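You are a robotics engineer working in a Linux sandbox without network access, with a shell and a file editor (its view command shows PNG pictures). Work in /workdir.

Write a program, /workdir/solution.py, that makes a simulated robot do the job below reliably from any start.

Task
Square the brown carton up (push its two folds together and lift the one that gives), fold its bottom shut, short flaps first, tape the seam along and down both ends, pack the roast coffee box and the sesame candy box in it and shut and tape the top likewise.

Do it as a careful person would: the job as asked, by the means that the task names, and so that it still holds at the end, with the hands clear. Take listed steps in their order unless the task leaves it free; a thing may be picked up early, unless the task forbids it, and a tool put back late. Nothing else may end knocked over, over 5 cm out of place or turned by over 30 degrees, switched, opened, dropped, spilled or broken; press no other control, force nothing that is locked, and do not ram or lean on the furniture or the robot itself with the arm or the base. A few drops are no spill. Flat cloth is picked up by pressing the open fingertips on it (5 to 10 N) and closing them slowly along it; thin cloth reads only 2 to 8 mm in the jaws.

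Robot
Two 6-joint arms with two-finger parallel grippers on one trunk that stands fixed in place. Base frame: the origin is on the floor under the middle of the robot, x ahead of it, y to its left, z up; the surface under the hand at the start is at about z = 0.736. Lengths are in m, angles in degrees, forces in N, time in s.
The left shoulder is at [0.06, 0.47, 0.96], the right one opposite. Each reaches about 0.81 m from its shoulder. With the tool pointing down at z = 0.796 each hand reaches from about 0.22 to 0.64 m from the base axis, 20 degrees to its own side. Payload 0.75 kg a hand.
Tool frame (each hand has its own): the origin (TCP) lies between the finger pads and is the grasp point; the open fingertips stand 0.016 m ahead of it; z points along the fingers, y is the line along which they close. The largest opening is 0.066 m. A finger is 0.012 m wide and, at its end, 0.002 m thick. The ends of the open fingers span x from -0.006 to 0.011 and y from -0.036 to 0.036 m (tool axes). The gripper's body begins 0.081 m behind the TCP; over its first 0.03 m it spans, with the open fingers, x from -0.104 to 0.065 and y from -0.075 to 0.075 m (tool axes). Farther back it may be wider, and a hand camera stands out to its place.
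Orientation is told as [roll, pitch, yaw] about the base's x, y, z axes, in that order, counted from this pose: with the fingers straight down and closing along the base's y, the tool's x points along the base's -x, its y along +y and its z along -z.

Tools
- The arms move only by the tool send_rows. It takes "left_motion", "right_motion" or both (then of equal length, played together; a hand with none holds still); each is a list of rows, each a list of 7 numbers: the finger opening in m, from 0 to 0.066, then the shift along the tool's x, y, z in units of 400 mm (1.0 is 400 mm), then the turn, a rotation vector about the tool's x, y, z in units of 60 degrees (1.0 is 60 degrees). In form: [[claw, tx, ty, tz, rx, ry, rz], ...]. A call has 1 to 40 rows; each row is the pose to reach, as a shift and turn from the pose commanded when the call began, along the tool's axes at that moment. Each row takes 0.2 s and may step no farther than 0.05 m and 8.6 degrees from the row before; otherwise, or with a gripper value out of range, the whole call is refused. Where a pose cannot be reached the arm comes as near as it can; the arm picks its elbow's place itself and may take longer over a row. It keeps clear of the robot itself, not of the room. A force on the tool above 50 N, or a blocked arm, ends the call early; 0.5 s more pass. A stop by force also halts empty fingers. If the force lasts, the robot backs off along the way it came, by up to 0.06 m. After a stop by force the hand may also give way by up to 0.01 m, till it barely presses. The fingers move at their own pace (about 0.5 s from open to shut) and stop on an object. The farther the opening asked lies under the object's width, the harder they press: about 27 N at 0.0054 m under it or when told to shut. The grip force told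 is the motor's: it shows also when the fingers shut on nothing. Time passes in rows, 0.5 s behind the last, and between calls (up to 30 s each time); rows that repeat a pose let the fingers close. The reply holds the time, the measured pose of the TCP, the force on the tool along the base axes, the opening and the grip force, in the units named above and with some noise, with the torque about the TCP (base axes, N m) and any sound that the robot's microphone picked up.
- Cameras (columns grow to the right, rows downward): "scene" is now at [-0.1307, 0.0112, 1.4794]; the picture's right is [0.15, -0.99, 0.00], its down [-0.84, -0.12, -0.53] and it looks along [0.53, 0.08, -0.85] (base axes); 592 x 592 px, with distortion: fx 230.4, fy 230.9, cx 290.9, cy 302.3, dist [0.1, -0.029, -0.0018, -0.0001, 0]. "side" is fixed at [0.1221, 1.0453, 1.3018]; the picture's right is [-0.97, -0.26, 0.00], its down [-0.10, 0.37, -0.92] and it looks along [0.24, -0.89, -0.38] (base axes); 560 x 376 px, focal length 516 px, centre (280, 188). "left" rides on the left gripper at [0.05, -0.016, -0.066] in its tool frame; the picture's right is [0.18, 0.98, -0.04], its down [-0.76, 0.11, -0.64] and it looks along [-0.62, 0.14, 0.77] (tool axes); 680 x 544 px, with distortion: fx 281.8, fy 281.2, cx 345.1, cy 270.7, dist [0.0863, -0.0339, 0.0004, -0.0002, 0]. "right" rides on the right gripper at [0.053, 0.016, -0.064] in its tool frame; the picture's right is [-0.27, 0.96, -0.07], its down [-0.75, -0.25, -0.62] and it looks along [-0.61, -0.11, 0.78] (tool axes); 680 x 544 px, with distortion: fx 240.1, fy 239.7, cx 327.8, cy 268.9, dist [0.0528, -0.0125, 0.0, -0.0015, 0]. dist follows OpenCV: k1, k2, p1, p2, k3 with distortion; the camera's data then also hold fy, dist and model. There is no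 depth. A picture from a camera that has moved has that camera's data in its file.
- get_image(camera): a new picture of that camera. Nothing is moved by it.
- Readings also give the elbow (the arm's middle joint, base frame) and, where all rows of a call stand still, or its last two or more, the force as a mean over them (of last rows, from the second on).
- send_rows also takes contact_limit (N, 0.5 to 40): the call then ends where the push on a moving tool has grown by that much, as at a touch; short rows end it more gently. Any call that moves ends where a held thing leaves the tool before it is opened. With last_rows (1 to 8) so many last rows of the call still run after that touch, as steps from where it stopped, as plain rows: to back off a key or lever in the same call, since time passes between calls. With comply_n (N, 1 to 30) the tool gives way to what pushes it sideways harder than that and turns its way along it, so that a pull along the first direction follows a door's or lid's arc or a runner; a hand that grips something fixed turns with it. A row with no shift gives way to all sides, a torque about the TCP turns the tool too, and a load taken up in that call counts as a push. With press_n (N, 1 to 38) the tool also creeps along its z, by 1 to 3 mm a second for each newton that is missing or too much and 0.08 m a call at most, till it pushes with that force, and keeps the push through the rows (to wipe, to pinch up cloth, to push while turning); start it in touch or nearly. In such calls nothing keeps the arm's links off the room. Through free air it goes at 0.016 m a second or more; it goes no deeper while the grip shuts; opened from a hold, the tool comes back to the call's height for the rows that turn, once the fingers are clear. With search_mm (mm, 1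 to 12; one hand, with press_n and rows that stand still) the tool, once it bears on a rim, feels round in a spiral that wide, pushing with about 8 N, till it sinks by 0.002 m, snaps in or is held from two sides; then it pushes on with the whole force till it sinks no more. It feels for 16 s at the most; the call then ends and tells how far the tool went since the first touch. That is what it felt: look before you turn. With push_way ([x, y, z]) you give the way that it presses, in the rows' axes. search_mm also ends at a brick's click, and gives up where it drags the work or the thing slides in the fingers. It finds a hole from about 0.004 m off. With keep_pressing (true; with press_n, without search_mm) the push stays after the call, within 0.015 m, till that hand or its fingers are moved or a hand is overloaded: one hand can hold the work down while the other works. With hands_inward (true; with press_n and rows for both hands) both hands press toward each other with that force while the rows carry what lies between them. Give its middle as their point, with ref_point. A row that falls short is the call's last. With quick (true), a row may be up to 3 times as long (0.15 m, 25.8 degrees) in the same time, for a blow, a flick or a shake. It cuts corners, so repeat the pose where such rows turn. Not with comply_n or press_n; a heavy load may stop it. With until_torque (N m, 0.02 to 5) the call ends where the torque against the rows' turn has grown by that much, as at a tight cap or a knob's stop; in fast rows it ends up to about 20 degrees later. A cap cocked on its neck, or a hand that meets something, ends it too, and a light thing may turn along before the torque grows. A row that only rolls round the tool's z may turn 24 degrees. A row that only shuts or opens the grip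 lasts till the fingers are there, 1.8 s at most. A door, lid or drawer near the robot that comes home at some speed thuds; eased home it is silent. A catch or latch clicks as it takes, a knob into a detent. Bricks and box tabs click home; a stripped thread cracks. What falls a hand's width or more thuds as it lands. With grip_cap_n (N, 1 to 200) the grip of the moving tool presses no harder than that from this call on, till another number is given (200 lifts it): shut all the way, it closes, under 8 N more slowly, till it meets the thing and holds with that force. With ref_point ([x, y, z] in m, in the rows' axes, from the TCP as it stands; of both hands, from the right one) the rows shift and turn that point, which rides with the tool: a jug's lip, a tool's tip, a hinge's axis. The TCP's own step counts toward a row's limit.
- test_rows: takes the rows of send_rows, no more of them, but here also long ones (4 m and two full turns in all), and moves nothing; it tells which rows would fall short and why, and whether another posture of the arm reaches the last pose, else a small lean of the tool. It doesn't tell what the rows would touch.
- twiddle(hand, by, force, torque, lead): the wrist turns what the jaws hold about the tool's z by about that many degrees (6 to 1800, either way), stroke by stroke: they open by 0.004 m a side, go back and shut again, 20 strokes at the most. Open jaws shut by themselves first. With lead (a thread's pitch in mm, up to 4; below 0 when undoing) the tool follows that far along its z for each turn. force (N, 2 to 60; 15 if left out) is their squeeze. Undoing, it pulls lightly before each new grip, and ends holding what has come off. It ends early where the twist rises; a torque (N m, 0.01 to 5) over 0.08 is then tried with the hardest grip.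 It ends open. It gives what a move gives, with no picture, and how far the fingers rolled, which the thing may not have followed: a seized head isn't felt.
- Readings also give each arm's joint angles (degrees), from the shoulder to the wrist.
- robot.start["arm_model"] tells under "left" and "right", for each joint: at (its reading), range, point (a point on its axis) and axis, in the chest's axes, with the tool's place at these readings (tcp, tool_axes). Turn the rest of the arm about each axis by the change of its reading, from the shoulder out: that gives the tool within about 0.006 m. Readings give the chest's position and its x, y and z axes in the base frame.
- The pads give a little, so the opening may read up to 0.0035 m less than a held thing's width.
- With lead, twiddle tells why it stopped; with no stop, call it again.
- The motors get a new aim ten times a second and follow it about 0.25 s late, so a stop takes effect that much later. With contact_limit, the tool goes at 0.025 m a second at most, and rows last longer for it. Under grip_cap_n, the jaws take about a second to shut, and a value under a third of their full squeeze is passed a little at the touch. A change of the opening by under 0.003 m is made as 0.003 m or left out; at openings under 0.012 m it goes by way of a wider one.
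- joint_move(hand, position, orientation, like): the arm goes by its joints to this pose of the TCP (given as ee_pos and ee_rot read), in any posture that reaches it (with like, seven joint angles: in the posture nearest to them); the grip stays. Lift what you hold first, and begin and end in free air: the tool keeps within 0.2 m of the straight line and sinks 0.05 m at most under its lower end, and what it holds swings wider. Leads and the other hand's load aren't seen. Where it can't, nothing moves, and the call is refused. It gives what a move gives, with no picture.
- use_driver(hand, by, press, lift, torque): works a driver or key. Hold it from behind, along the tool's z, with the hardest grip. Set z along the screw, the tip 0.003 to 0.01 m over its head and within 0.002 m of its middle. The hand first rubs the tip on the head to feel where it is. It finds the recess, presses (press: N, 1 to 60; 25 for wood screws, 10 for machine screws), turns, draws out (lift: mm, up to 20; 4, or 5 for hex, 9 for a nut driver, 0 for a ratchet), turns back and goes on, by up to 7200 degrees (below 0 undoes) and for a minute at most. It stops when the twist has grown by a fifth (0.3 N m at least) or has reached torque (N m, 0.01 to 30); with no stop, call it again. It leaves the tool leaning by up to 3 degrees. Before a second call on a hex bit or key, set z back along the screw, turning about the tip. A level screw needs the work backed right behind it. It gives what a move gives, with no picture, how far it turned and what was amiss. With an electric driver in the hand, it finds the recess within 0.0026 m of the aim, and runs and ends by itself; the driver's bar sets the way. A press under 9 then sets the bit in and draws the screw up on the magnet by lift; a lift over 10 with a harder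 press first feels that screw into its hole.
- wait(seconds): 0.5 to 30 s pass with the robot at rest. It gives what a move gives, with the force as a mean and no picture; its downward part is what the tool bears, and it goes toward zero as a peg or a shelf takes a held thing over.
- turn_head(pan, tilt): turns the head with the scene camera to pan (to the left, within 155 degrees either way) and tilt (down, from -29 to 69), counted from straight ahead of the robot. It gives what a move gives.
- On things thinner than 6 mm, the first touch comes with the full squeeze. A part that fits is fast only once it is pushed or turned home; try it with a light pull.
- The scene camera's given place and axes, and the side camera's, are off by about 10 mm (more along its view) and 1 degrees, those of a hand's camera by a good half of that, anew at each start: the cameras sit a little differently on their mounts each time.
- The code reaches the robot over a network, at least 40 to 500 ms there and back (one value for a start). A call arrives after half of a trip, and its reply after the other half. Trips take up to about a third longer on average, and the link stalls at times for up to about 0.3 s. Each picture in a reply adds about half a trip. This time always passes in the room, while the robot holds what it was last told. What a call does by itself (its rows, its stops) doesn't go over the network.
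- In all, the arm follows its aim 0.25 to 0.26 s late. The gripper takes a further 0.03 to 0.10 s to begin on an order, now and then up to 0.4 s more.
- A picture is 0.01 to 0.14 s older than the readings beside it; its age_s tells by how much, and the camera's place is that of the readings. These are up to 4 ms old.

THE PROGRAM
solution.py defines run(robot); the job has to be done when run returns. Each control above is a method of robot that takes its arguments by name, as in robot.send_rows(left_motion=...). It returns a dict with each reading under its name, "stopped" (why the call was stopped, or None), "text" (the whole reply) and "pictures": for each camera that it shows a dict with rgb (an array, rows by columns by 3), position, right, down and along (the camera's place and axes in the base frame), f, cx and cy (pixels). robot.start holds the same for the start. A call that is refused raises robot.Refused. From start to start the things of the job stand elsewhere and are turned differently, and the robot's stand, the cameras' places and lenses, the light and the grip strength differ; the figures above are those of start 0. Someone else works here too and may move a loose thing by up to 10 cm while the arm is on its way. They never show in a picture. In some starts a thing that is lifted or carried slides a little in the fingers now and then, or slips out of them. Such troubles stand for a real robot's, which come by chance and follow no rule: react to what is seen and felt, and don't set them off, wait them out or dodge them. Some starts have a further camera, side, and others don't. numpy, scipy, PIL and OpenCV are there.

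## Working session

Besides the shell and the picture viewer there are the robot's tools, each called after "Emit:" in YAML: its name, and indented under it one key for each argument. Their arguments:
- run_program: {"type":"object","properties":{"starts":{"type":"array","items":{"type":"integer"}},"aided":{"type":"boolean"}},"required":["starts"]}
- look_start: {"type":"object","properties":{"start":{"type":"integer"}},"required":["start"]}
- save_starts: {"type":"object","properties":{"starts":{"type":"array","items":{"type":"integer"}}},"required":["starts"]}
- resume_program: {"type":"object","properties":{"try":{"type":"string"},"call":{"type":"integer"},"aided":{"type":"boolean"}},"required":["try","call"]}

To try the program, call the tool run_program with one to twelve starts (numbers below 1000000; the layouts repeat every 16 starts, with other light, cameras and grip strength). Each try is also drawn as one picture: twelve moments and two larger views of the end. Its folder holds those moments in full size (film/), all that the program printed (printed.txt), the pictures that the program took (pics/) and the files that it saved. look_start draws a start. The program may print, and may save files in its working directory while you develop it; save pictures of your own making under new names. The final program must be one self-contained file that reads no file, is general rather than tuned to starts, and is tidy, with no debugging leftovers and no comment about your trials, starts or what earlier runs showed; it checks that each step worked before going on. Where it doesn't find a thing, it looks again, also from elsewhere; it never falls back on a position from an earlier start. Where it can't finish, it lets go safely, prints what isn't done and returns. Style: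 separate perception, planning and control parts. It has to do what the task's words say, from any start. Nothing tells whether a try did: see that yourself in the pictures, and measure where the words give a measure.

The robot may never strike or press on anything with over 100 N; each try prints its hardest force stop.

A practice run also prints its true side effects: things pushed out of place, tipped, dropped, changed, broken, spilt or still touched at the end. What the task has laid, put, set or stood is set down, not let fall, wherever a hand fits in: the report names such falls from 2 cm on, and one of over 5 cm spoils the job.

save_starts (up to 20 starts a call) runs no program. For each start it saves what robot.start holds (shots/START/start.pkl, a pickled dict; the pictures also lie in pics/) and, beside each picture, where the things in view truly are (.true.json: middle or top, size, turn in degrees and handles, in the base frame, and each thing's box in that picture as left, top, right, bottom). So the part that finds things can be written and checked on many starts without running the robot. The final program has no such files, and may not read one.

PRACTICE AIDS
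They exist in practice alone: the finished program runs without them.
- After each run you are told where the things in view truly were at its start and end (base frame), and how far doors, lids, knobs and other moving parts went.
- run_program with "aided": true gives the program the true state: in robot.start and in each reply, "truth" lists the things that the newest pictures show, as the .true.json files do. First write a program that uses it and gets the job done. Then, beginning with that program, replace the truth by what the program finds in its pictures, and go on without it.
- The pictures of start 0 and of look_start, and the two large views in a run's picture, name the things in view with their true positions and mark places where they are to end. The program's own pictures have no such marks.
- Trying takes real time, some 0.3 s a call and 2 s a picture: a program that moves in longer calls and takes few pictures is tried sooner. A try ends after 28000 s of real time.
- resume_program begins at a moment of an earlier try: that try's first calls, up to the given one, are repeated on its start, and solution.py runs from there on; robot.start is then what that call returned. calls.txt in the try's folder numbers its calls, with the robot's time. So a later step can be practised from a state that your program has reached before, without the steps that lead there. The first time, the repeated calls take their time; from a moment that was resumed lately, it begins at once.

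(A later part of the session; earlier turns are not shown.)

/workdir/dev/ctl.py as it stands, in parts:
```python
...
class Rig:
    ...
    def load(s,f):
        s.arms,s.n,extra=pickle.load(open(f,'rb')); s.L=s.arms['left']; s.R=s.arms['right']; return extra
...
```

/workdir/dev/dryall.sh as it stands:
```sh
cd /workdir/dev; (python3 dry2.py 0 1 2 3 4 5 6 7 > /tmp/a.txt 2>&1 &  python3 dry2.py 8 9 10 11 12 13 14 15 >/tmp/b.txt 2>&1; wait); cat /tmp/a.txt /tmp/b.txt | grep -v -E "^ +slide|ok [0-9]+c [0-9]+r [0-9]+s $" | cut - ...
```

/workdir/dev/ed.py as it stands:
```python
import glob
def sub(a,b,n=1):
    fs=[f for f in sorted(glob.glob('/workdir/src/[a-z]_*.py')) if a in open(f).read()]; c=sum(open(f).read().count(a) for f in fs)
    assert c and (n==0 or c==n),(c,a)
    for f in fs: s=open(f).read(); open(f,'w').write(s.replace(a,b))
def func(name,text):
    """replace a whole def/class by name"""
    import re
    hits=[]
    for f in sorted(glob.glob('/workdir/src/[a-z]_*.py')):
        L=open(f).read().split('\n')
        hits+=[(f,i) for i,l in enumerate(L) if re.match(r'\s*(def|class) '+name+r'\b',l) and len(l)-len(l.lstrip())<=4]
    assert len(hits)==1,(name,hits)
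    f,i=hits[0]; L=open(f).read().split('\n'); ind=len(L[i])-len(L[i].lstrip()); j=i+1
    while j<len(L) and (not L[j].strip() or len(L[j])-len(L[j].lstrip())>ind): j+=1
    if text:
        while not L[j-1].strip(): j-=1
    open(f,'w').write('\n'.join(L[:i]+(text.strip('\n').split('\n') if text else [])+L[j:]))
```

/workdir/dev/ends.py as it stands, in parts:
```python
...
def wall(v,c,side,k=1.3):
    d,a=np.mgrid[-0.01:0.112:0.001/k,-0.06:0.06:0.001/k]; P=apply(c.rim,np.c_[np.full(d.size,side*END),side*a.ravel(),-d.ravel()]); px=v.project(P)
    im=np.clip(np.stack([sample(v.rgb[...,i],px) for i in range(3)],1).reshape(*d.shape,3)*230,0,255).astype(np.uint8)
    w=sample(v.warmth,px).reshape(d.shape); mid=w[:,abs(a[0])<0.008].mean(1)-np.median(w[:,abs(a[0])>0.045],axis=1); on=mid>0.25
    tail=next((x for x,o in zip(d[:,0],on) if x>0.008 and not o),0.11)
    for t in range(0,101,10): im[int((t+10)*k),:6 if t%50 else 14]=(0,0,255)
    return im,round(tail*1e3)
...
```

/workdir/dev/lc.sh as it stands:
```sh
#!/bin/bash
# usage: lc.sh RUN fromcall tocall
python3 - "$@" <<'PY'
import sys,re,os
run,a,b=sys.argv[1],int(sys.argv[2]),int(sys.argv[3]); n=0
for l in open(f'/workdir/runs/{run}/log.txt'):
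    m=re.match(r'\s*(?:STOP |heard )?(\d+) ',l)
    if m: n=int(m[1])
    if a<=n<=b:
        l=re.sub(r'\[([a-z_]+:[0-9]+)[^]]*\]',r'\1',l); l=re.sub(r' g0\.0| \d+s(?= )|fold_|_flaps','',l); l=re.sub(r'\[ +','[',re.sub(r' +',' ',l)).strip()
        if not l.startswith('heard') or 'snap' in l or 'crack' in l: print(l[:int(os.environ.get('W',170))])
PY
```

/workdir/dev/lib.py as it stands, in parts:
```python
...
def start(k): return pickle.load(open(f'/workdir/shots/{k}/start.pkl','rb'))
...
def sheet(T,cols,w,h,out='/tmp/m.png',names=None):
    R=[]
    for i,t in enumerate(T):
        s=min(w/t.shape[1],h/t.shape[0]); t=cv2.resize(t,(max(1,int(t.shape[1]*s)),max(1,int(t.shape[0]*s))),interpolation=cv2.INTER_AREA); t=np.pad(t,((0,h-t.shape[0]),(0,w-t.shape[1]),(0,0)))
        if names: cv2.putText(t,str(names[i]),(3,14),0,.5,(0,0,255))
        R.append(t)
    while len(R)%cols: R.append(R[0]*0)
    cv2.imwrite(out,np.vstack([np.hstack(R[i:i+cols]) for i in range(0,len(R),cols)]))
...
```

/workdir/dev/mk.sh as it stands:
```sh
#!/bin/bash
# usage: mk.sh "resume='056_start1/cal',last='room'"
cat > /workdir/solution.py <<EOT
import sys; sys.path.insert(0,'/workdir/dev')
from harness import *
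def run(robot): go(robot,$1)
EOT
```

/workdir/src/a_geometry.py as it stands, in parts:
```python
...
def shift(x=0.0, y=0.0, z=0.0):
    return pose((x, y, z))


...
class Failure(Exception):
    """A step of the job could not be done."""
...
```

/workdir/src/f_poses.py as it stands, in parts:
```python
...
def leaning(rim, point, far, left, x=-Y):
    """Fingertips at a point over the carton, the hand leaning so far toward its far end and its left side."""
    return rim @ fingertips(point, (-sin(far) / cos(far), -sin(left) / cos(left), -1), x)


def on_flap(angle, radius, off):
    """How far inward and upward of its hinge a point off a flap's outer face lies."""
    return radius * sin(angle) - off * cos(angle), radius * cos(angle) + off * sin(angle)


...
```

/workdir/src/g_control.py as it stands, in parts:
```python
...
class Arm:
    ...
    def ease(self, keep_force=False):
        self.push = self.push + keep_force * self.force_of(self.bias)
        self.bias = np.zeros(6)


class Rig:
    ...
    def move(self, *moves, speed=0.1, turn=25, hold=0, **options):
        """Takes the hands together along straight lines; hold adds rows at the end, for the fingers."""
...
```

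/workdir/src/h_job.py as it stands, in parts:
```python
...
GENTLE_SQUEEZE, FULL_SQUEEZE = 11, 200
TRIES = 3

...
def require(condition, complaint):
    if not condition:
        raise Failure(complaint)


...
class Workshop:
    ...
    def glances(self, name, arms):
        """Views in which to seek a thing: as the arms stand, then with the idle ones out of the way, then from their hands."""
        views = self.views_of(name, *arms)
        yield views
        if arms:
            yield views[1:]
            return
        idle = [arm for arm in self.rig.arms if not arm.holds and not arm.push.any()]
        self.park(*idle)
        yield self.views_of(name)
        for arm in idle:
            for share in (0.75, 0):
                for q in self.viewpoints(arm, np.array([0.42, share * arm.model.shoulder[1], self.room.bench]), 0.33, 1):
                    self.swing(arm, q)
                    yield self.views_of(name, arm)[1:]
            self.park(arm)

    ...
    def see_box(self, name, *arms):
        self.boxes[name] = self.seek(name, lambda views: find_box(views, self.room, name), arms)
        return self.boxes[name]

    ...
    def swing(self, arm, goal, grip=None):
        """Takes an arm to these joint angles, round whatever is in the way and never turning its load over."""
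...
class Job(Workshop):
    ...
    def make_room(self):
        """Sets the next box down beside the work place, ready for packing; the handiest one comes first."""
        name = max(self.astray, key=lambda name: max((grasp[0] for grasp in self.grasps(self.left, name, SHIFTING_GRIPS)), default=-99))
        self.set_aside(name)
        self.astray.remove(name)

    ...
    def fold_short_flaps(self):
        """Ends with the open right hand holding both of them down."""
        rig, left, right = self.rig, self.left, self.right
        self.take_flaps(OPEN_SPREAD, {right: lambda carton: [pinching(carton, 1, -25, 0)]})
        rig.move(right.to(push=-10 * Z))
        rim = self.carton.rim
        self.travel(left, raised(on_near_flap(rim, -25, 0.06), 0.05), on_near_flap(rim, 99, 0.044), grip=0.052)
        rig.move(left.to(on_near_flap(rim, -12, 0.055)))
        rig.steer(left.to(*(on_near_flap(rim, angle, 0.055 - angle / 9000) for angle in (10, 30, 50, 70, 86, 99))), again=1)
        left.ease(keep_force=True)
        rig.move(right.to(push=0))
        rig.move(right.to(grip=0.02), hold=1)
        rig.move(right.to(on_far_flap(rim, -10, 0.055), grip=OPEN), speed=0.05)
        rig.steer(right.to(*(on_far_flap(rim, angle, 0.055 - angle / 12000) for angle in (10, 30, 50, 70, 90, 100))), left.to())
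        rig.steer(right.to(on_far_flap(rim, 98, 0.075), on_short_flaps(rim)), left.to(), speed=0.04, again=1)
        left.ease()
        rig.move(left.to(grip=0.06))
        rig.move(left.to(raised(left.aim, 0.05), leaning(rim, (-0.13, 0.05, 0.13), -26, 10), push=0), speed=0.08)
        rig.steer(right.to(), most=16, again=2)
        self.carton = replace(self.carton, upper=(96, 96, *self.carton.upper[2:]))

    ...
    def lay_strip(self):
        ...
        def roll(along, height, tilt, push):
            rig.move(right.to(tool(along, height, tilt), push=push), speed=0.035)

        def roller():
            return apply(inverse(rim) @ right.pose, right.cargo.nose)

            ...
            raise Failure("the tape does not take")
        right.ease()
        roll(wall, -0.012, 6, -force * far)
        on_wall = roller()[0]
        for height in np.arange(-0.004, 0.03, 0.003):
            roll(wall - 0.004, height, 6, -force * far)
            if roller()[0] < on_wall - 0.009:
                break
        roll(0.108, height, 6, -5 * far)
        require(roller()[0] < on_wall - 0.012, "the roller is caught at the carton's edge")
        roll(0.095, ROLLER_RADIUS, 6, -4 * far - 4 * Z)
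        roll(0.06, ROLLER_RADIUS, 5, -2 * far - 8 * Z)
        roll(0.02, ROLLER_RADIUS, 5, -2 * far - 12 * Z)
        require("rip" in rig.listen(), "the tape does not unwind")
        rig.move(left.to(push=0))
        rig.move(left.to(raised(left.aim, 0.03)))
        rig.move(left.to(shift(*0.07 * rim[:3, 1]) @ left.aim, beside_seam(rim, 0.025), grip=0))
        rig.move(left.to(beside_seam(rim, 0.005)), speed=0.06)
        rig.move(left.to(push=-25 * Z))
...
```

```bash
cd /workdir/dev && python3 - <<'E'
from ed import *
func('on_near_flap','''
def on_near_flap(rim, angle, radius, gap=0.064):
    """The left hand's far fingertip on the near flap; its other one ends up outside the wall."""
    inward, up = on_flap(angle, radius, 0.003)
    return leaning(rim, (inward - 0.112, 0.018, up - CARD), -26, 8) @ shift(y=gap / 2 + 0.001)
''')
sub("on_near_flap(rim, 99, 0.044), grip=0.052)","on_near_flap(rim, 99, 0.044), grip=0.064)")
sub('''        left.ease(keep_force=True)
        rig.move(right.to(push=0))
''','''        rig.move(left.to(on_near_flap(rim, 99, 0.044, 0.052), grip=0.052))
        left.ease(keep_force=True)
        rig.move(right.to(push=0))
''')
sub('''        name = max(self.astray, key''','''        for name in set(self.astray) - self.boxes.keys():
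            self.see_box(name)
        name = max(self.astray, key''')
sub('''        roll(0.108, height, 6, -5 * far)
        require(roller()[0] < on_wall - 0.012, "the roller is caught at the carton's edge")
''','''        for height in max(height, roller()[2] - 0.002) + np.arange(0, 0.013, 0.003):
            roll(0.108, height, 6, -5 * far)
            if roller()[0] < on_wall - 0.014:
                break
        else:
            raise Failure("the roller is caught at the carton's edge")
''')
sub("                    self.swing(arm, q)\n                    yield","                    self.swing(arm, q, OPEN)\n                    yield")
sub("TRIES = 3","TRIES = 4")
E
cat harness.py | cut -c1-260; cd ..; W=150 dev/lc.sh 092_start49 344 351; grep see_held runs/092*/log.txt | cut -c1-200
```

```text
"""dev harness: runs Job steps with logging, pickles state at step boundaries"""
from lib import *
import lib,os,re,traceback
K=int(re.search(r'start(\d+)',os.getcwd()).group(1)) if 'start' in os.getcwd() else 0
G=dict(n=0,A=None,truth={},t=0,seen=0,reply=None); LOG=None
def log(*a,show=False):
    s=' '.join(str(x) for x in a); LOG.write(s+'\n'); LOG.flush()
    if show: print(s)
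def where():
    return '<'.join(f'{f.name}:{f.lineno}' for f in [f for f in traceback.extract_stack() if '_job' in f.filename and f.name not in('<lambda>','attempt')][::-1][:3])
class Proxy:
    def __init__(s,robot): s.r=robot; s.start=robot.start; s.Refused=robot.Refused
    def __getattr__(s,name):
        def f(**k):
            try: r=getattr(s.r,name)(**k)
            except s.r.Refused as e: G['n']+=REFUSED_COUNTS; log('REFUSED',name,where(),e,show=True); raise
            G['n']+=1; G['t']=r.get('time_s',G['t'])
            if name=='get_image':
                if k['camera']=='scene': G['truth']={}
                G['truth'].update({t['name']:t for t in r.get('truth') or []})
            else: G['reply']=r
            if r.get('stopped') or 'out of reach' in r['text']: log('STOP',G['n'],where(),' '.join(l for l in r['text'].split('\n') if not re.match('time_s|chest|head|(left|right)_(ee|ft|gr|el|fi|jo)|.*joints allow|stops so far',l))[:200],show=True); log('   q
            if r.get('heard'): log('  heard',G['n'],r['heard'])
            return r
        return f
REFUSED_COUNTS=0
def mine(p): return apply(G['A'],p) if G['A'] is not None else np.array(p)
def align(base):
    T=G['truth']; t=T.get('brown carton')
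    if not t: return
    c=np.array(t['centre'])-0.002*Z; yaw=t['yaw']; w=T.get('brown carton back wall')
    if w: d=np.array(w['pivot'])-c; yaw=atan2(d[1],d[0])
    G['A']=base@inverse(placed((*c,yaw))); log('align',(base[:3,3]-c)*1e3,round(heading(G['A']),2))
def mm(v): return np.round(np.asarray(v)*1e3).astype(int)
def angles(): return ' '.join(''.join(w[0] for w in n.split()[2:])+f"={t['now']:.0f}" for n,t in sorted(G['truth'].items()) if 'now' in t)
def true_roller():
    J=G['J']; t=G['truth'].get('red tape gun')
    if not t or J.gun_grip is None: return ''
    r=J.right.pose@inverse(J.gun_grip); a,b=apply(r,(0,0,.029)),apply(r,(-.094,-.017,.029)); A,B=mine(t['centre']),mine(t['handles'][0])
    R=Rotation.align_vectors([A-B],[a-b])[0].as_matrix()
    return 'true'+str(mm(apply(inverse(J.carton.rim),A+R@(apply(r,ROLLER)-a))))
def compare(J,kind,r,a):
    T=G['truth']; dy=heading(G['A']) if G['A'] is not None else 0
    if kind=='see_flat':
        t=T.get('brown carton'); return [flat_shape(r)],f'{r[:3,3]} {heading(r):.1f}'+(f" err {mm(r[:3,3]+.002*Z-mine(t['centre']))} {wrap(heading(r)-t['yaw']-dy):.1f}" if t else '')
    if kind=='see_box':
        t=T.get(r.name); return [r.shape()],f'{r.name[:6]} {r.base[:3,3]} {heading(r.base):.0f}'+(f" err {mm(r.base[:3,3]+r.size[2]/2*Z-mine(t['centre']))} {wrap(heading(r.base)-t['yaw']-dy,180):.1f} size {mm(r.size-t['size'])}" if t else '')
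    if kind in('see_gun','see_held_gun'):
        if kind=='see_held_gun': r=J.right.pose@inverse(J.gun_grip)
        t=T.get('red tape gun'); s=f'{r[:3,3]} {heading(r):.0f}' if kind=='see_gun' else f'in hand {mm((J.gun_grip-GUN_GRIP)[:3,3])} {rotation_between(GUN_GRIP,J.gun_grip).round(1)}'
        return [gun_shape(r)],s+(f" err {mm(apply(r,(0,0,.029))-mine(t['centre']))} handle {mm(apply(r,(-.094,-.017,.029))-mine(t['handles'][0]))}" if t else '')
    S=r.shape(); C=np.array([s.mean(0) for s in S]); E=[]
    for n,t in T.items():
        if n.startswith('brown') and 'centre' in t and (n.endswith('wall') or n=='brown carton'): d=C[::3]-mine(t['centre']); E.append(str(mm(d[norm(d).argmin()])))
    return [S],f'{r.middle[:3,3]} h{heading(r.middle):.1f} tilt{acos(abs(r.middle[2,2])):.0f} c{r.corner:.0f} {np.round(r.upper).astype(int)} err {"".join(E)} | {angles()}'
def hook():
    lib.print=lambda *a:log(G['n'],*[str(x)[:90] for x in a],show=True)
    look=Sight.look
    def look2(s,*a): G['views']=v=look(s,*a); return v
    Sight.look=look2
    def wrap_see(cls,kind):
        f=getattr(cls,kind)
        def g(J,*a,**k):
            LAST.clear(); t0=time.process_time(); r=None
            try: r=f(J,*a,**k); shapes,s=compare(J,kind,r,a); return r
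            except Failure as e:
                shapes,s=compare(J,kind,a[0],a) if kind=='see_carton' else ([],''); s=f'FAILED ({e}) guess '+s; raise
            finally:
                if 's' in locals():
                    log(f"{G['n']} {kind} [{where()}] {s} sup {[round(x.support,2) for x in LAST]} {time.process_time()-t0:.1f}s",show=SHOW)
                    sheet([draw(v,shapes,3 if i==0 else 1,60) for i,v in enumerate(G['views'])],len(G['views']),520,460,f"v{G['n']:03d}_{kind[4:]}.png")
                    pickle.dump(dict(views=[slim(v) for v in G['views']],things=J.things(dict(see_box=a and a[0],see_gun='tape gun',see_held_gun='tape gun').get(kind,'carton')),args=[x for x in a if not isinstance(x,Arm)],k=k,bench=J.room.bench,room=J.room,tru
        setattr(cls,kind,g)
    for kind in('see_flat','see_carton','see_box','see_gun','see_held_gun'): wrap_see(Job if kind in Job.__dict__ else Workshop,kind)
    bs=lib.box_share
    def bs2(v,c,n): pickle.dump((slim(v),c),open(f"in{G['n']}.pkl",'wb')); log('share',n,[round(float(bs(v,c,m)),3) for m in BOX_SIZES]); return float(bs(v,c,n))
    lib.box_share=bs2
    play=Rig.play
    def play2(R,tracks,**o):
        try: play(R,tracks,**o)
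        finally:
            r=G['reply']
            with open('rec.pkl','ab') as fh:
                for a in tracks: pickle.dump(dict(n=G['n'],where=where(),arm=a.name,aim=a.aim_q,order=a.order_q,q=a.q,way=a.way,push=a.push,bias=a.bias,w=a.cargo.weight,grav=a.told.weight_torques(a.q),J=a.told.jacobian(a.q),F=np.r_[r[a.name+'_ft_force'],r[a.na
            log(f"  {G['n']} {G['t']:.0f}s [{where()}]",' | '.join(f"{a.name[0]} {mm(a.pose[:3,3])} lag{mm(a.lag)} F{np.round(r[a.name+'_ft_force']).astype(int)} g{a.gap*1e3:.1f}"+(f" nose{mm(apply(inverse(G['J'].carton.rim)@a.pose,a.cargo.nose))}" if a.cargo.
        if any(w in where() for w in WATCH): R.picture('scene'); t=G['truth'].get('brown carton'); log('     ',t and (mm(mine(t['centre'])),t['yaw'],t['tilt']),angles(),true_roller())
    Rig.play=play2
    init=View.__init__
    def init2(v,p,c,w=None): v.src=(p,w); init(v,p,c,w)
    View.__init__=init2
def slim(v): return (v.src,v.camera,np.packbits(v.hidden))
def fat(s):
    v=View(s[0][0],s[1],s[0][1]); v.hidden=np.unpackbits(s[2])[:v.hidden.size].reshape(v.hidden.shape); return v
SHOW=False; WATCH=[]
def go(robot,resume=None,last=None,watch=(),show=False,extra=None):
    global LOG,SHOW
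    LOG=open('log.txt','w'); SHOW=show; WATCH[:]=watch; hook(); P=Proxy(robot); done=None
    if resume:
        J,g,done=pickle.load(open(f'/workdir/runs/{resume}.pkl','rb')); G.update(g); J.rig.robot=P
        log('resumed dq',[np.abs(np.delete(robot.start[a.name+'_joint angles'],2)-a.q).max() for a in J.rig.arms] if 'left_ee_pos' in robot.start else '',show=True)
    else:
        J=Job(P); G['truth']={t['name']:t for t in robot.start.get('truth') or []}
    G['J']=J; steps=dev_steps(J); names=[n for n,_ in steps]
    for n,f in steps[names.index(done)+1 if done else 0:] if last!=done or not done else []:
        log('==',n)
        try: f()
        except Exception as e:
            log('FAIL',n,repr(e),G['n'],traceback.format_exc() if not isinstance(e,Failure) else [f.lineno for f in traceback.extract_tb(e.__traceback__) if '_job' in f.filename],show=True); return
        if G['A'] is None: align(J.flat)
        J.rig.wait(0.5); J.rig.robot=None; pickle.dump((J,{k:G[k] for k in('n','A','t')},n),open(f'{n}.pkl','wb')); J.rig.robot=P
        log(f"done {n}: call {G['n']} t={G['t']:.0f}"); pass
        if n==last: break
    print('reached',n if 'n' in locals() else '',G['n'],G['t'])
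    if extra: extra(J)
344 roll:625 r [174 64 1012] lag[-3 1 3] F[-6 4 -2] g22.6 nose[-119 -1 -33]
heard 345 snap
345 roll:625 r [204 50 1037] lag[-5 2 2] F[-4 10 -5] g22.6 nose[-117 -1 -36]
346 lay_strip:674 r [150 33 1116] lag[0 -2 -2] F[0 0 -7] g22.6 nose[-161 -38 42]
347 lay_strip:675 l [413 15 941] lag[-2 0 -4] F[-1 2 -2]
348 lay_strip:676 l [400 85 1005] lag[-2 -1 4] F[4 -4 0]
STOP 350 swing:126<travel:133<return_gun:599 heard: thud stopped in row 6 (right hand): the held thing left the tool; the commanded pose is now the me
q [37.8, 10.6, 0.0, 98.2, 43.5, 42.0, -4.6] [-9.7, 7.7, 0.0, 132.3, 156.9, 15.0, 7.2]
351 swing:126 r [514 -523 904] lag[0 0 0] F[1 -1 0] nose[473 -296 33]
351 Trying again, because stopped in row 6 (right hand): the held thing left the tool; the com
runs/092_start44/log.txt:365 see_held_gun [bring_gun:582<tape:692] in hand [ 2 -3 -1] [-0.7 -6.8 -0.6] err [ 6  5 -2] handle [ 5  5 -1] sup [0.61] 0.3s
runs/092_start44/log.txt:633 see_held_gun [bring_gun:582<tape:692] in hand [ 1 -3  0] [-0.7 -5.8 -0. ] err [ 6  4 -2] handle [ 6  5 -1] sup [0.53] 0.3s
runs/092_start49/log.txt:313 see_held_gun [bring_gun:582<tape:692] in hand [1 0 1] [-1.7 -0.5 -0.6] err [0 4 0] handle [-1  3  1] sup [0.62] 0.4s
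runs/092_start50/log.txt:296 see_held_gun [bring_gun:582<tape:692] in hand [-7  0  1] [-2.3 -0.8 -0.2] err [ 1 -2 -7] handle [ 1  0 -6] sup [0.44, 0.44] 0.6s
runs/092_start50/log.txt:553 see_held_gun [bring_gun:582<tape:692] in hand [-10  -2   4] [-4.4  0.8  0. ] err [  4   1 -10] handle [ 6  4 -9] sup [0.43, 0.52] 0.6s
runs/092_start51/log.txt:350 see_held_gun [bring_gun:582<tape:692] in hand [-2 -1  3] [-0.9 -7.2  0.2] err [ 4  4 -2] handle [ 4  4 -1] sup [0.71] 0.3s
runs/092_start51/log.txt:616 see_held_gun [bring_gun:582<tape:692] in hand [-2 -1  3] [-1.  -7.   0.1] err [ 4  4 -1] handle [5 4 0] sup [0.71] 0.3s
runs/092_start53/log.txt:305 see_held_gun [bring_gun:582<tape:692] in hand [-1  1  3] [-0.8  0.4  0.3] err [ 2  3 -1] handle [2 4 0] sup [0.7] 0.3s
runs/092_start53/log.txt:614 see_held_gun [bring_gun:582<tape:692] in hand [1 1 4] [-0.7  0.3 -0.6] err [ 1  3 -1] handle [ 2  4 -1] sup [0.71] 0.3s
runs/092_start54/log.txt:293 see_held_gun [bring_gun:582<tape:692] in hand [0 1 1] [ 0.  -0.4 -0.6] err [2 5 0] handle [2 6 0] sup [0.62] 0.3s
runs/092_start54/log.txt:558 see_held_gun [bring_gun:582<tape:692] in hand [-1  0  0] [ 1.2 -0.3  0.1] err [ 2  4 -1] handle [2 5 0] sup [0.67] 0.3s
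runs/092_start55/log.txt:327 see_held_gun [bring_gun:582<tape:692] in hand [1 0 1] [-0.6 -0.   0.1] err [ 0  4 -1] handle [-1  4  0] sup [0.66] 0.3s
runs/092_start55/log.txt:632 see_held_gun [bring_gun:582<tape:692] in hand [1 0 1] [-0.4  0.5  0.2] err [ 0  4 -2] handle [ 0  5 -1] sup [0.7] 0.3s
runs/092_start56/log.txt:321 see_held_gun [bring_gun:582<tape:692] in hand [-9  1 -1] [ 0.2 -7.6 -1.4] err [ 3  2 -1] handle [ 2  2 -1] sup [0.56] 0.4s
runs/092_start56/log.txt:585 see_held_gun [bring_gun:582<tape:692] in hand [2 0 1] [-0.3 -7.9 -0.8] err [1 2 2] handle [1 1 2] sup [0.57] 0.3s
runs/092_start58/log.txt:296 see_held_gun [bring_gun:582<tape:692] in hand [4 0 1] [ 0.1 -1.1 -0.4] err [-2  2  1] handle [-3  2  2] sup [0.67] 0.3s
runs/092_start58/log.txt:563 see_held_gun [bring_gun:582<tape:692] in hand [1 0 0] [ 0.4 -1.5 -0.2] err [-1  2 -1] handle [-2  3  0] sup [0.64] 0.3s
runs/092_start58/log.txt:599 see_held_gun [bring_gun:582<tape:692] in hand [ 3 -1 -1] [ 0.3 -0.  -0.1] err [-2  1  2] handle [-2  2  1] sup [0.62] 0.3s
runs/092_start58/log.txt:635 see_held_gun [bring_gun:582<tape:692] in hand [ 3  0 -1] [ 0.4 -0.2  0.1] err [-2  2  1] handle [-1  2  1] sup [0.59] 0.3s
```

```bash
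cd /workdir && W=150 dev/lc.sh 092_start53 334 339; sed -n '346,352p' runs/092_start49/calls.txt | cut -c1-120; cat > solution.py <<'E'
import cv2,numpy as np
def run(robot):
    r=robot.get_image(camera='right'); cv2.imwrite('after_right.png',r['pictures']['right']['rgb'][...,::-1])
    r=robot.get_image(camera='scene'); cv2.imwrite('after_scene.png',r['pictures']['scene']['rgb'][...,::-1])
    print([t for t in r['truth'] if 'gun' in t['name']], robot.start['right_ee_pos'], robot.start['right_ee_rot'])
E
```

```text
heard 334 snap
334 roll:625 r [199 43 1049] lag[2 -1 2] F[-5 9 -4] g21.8 nose[-127 -1 -36]
335 lay_strip:674 r [154 22 1128] lag[-1 -1 -2] F[-1 0 -7] g21.8 nose[-161 -39 42]
336 lay_strip:675 l [407 13 941] lag[-3 0 -2] F[1 0 -3]
337 lay_strip:676 l [393 83 1009] lag[-2 -1 2] F[4 -5 -1]
STOP 338 swing:126<travel:133<return_gun:599 heard: thud stopped in row 24 (right hand): the held thing left the tool; the commanded pose is now the m
q [39.0, 10.0, 0.0, 98.1, 40.6, 43.7, -0.9] [13.9, 6.9, 0.0, 152.1, -136.4, 24.0, -22.3]
339 swing:126 r [389 -448 821] lag[0 0 0] F[1 -1 0] nose[355 -333 -92]
339 Trying again, because stopped in row 24 (right hand): the held thing left the tool; the co
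346 574.5 s send_rows
347 576.7 s send_rows
348 578.4 s send_rows
349 587.5 s send_rows
350 589.6 s send_rows
351 590.4 s send_rows
352 591.2 s send_rows
```

Emit:
resume_program:
  try: "092_start49"
  call: 348
  aided: true

```text
start 49: the program ran to its end; ended at 579 s after 2 calls; force stops 0; side effects: parcel gun is still touched; picture: runs/093_start49/film.png
truly, at the start (base frame, m): brown carton middle [0.355, -0.009, 0.745], turned -109.0 degrees; roast coffee box middle [0.574, 0.076, 0.774], turned 138.0 degrees; brown carton inside top [0.313, 0.005, 0.821], turned -109.0 degrees; sesame candy box middle [0.395, 0.201, 0.764], turned 95.0 degrees; brown carton left bottom flap middle [0.286, 0.051, 0.751], turned to 0.0 degrees (shut 90.0, open 0.0); brown carton back bottom flap middle [0.223, -0.123, 0.754], turned to 0.0 degrees (shut 90.0, open 0.0); brown carton back wall middle [0.307, -0.152, 0.754], turned to 178.0 degrees (shut 90.0, open 0.0); brown carton front bottom flap middle [0.271, 0.019, 0.745], turned to 0.0 degrees (shut 90.0, open 0.0); brown carton left wall middle [0.366, 0.024, 0.751], turned to 2.0 degrees (shut 90.0, open 0.0); brown carton right bottom flap middle [0.216, -0.158, 0.747], turned to -0.0 degrees (shut 90.0, open 0.0); brown carton right wall middle [0.296, -0.185, 0.747], turned to 2.0 degrees (shut 90.0, open 0.0); brown carton back top flap middle [0.392, -0.18, 0.754], turned to 0.0 degrees (shut 90.0, open 0.0); brown carton front top flap middle [0.439, -0.038, 0.745], turned to 0.0 degrees (shut 90.0, open 0.0); brown carton left top flap middle [0.447, -0.003, 0.751], turned to 0.0 degrees (shut 90.0, open 0.0); brown carton right top flap middle [0.377, -0.212, 0.747],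 turned to -0.0 degrees (shut 90.0, open 0.0)
truly, at the end (base frame, m): brown carton middle [0.369, -0.126, 0.869], turned -25.0 degrees; roast coffee box middle [0.353, 0.374, 0.774], turned 162.0 degrees; brown carton inside top [0.401, -0.056, 0.914], turned -25.0 degrees; sesame candy box middle [0.531, 0.465, 0.764], turned 180.0 degrees; red tape gun middle [0.188, 0.006, 1.097], turned -29.0 degrees; brown carton back bottom flap middle [0.423, -0.023, 0.92], turned to 90.3 degrees (shut 90.0, open 0.0); brown carton left bottom flap middle [0.336, -0.028, 0.916], turned to 90.0 degrees (shut 90.0, open 0.0); brown carton back wall middle [0.439, 0.011, 0.869], turned to 92.6 degrees (shut 90.0, open 0.0); brown carton left wall middle [0.302, -0.01, 0.869], turned to 87.4 degrees (shut 90.0, open 0.0); brown carton front bottom flap middle [0.385, -0.091, 0.92], turned to 90.3 degrees (shut 90.0, open 0.0); brown carton right bottom flap middle [0.471, -0.087, 0.916], turned to 90.0 degrees (shut 90.0, open 0.0); brown carton back top flap middle [0.439, 0.011, 0.781], turned to 0.5 degrees (shut 90.0, open 0.0); brown carton right wall middle [0.505, -0.104, 0.869], turned to 87.4 degrees (shut 90.0, open 0.0); brown carton left top flap middle [0.302, -0.01, 0.784], turned to -0.0 degrees (shut 90.0, open 0.0); brown carton right top flap middle [0.505, -0.104, 0.784], turned to -0.0 degrees (shut 90.0, open 0.0); brown carton front top flap middle [0.369, -0.125, 0.781], turned to 0.4 degrees (shut 90.0, open 0.0)
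truly, parts that move: brown carton left bottom flap turns from 90 (shut) to 0 (open) degrees: 0 at the start, -5.1 to 106.2 on the way, 90 at the end; brown carton back bottom flap turns from 90 (shut) to 0 (open) degrees: 0 at the start, -24.2 to 90.8 on the way, 90.3 at the end; brown carton back wall turns from 90 (shut) to 0 (open) degrees: 178 at the start, 45 to 178 on the way, 92.6 at the end; brown carton front bottom flap turns from 90 (shut) to 0 (open) degrees: 0 at the start, -82.9 to 90.3 on the way, 90.3 at the end; brown carton left wall turns from 90 (shut) to 0 (open) degrees: 2 at the start, 2 to 135 on the way, 87.4 at the end; brown carton right bottom flap turns from 90 (shut) to 0 (open) degrees: -0 at the start, -1.2 to 105.6 on the way, 90 at the end; brown carton right wall turns from 90 (shut) to 0 (open) degrees: 2 at the start, 2 to 135 on the way, 87.4 at the end; brown carton back top flap turns from 90 (shut) to 0 (open) degrees: 0 at the start, -0.3 to 3 on the way, 0.5 at the end
[{'name': 'red tape gun', 'centre': [0.188, 0.006, 1.097], 'size': [0.307, 0.125, 0.058], 'yaw': -29.0, 'tilt': 88, 'foot_top_z': [0.939, 1.255], 'handles': [[0.123, 0.041, 1.157]]}] [0.1508, 0.0353, 1.113] [-54.2, -31.1, 101.4]
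```

```bash
cd /workdir/dev && cat > _a.py <<'E'
from harness import *
import glob
f=glob.glob('/workdir/runs/092_start49/v*held_gun.pkl')[0]; d=pickle.load(open(f,'rb'))
a=d['views'][1][0][0]['rgb'][...,::-1]; b=cv2.imread('/workdir/runs/093_start49/after_right.png')
c=cv2.imread('/workdir/runs/093_start49/after_scene.png')
sheet([np.ascontiguousarray(a),b,c],3,520,440)
E
python3 _a.py
```

```text
(no output)
```

View /tmp/m.png

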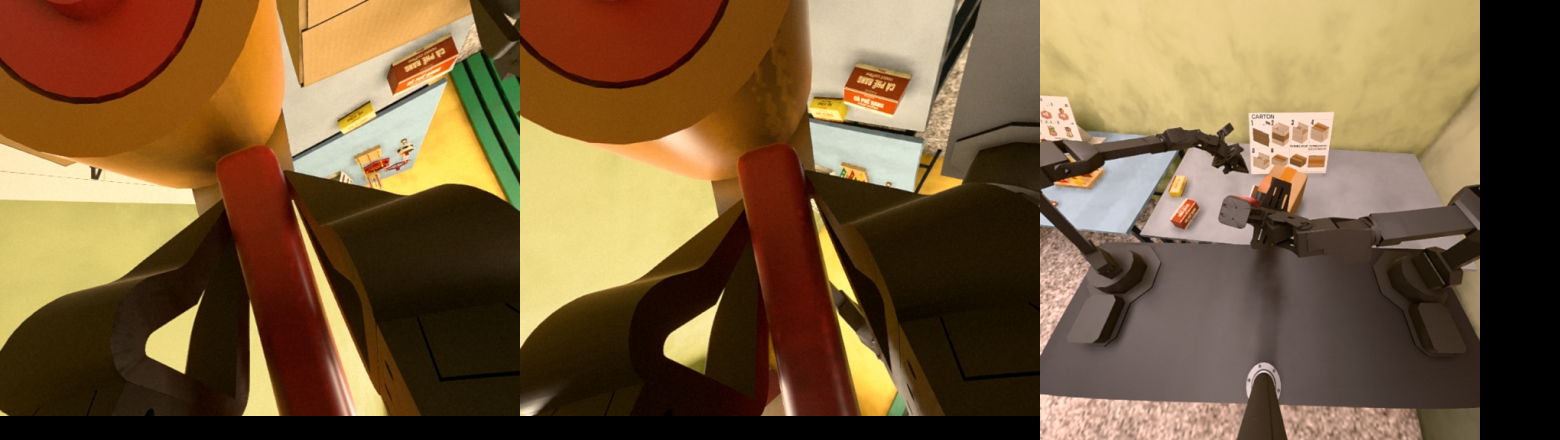

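```bash
cd /workdir
bash dev/dryall.sh 2>&1 | tail -18 | cut -c1-150; dev/mk.sh "last=None"
```

```text
15 0.385 0.04 ok 410c 2292r 9s room:deckl@218=-3
```

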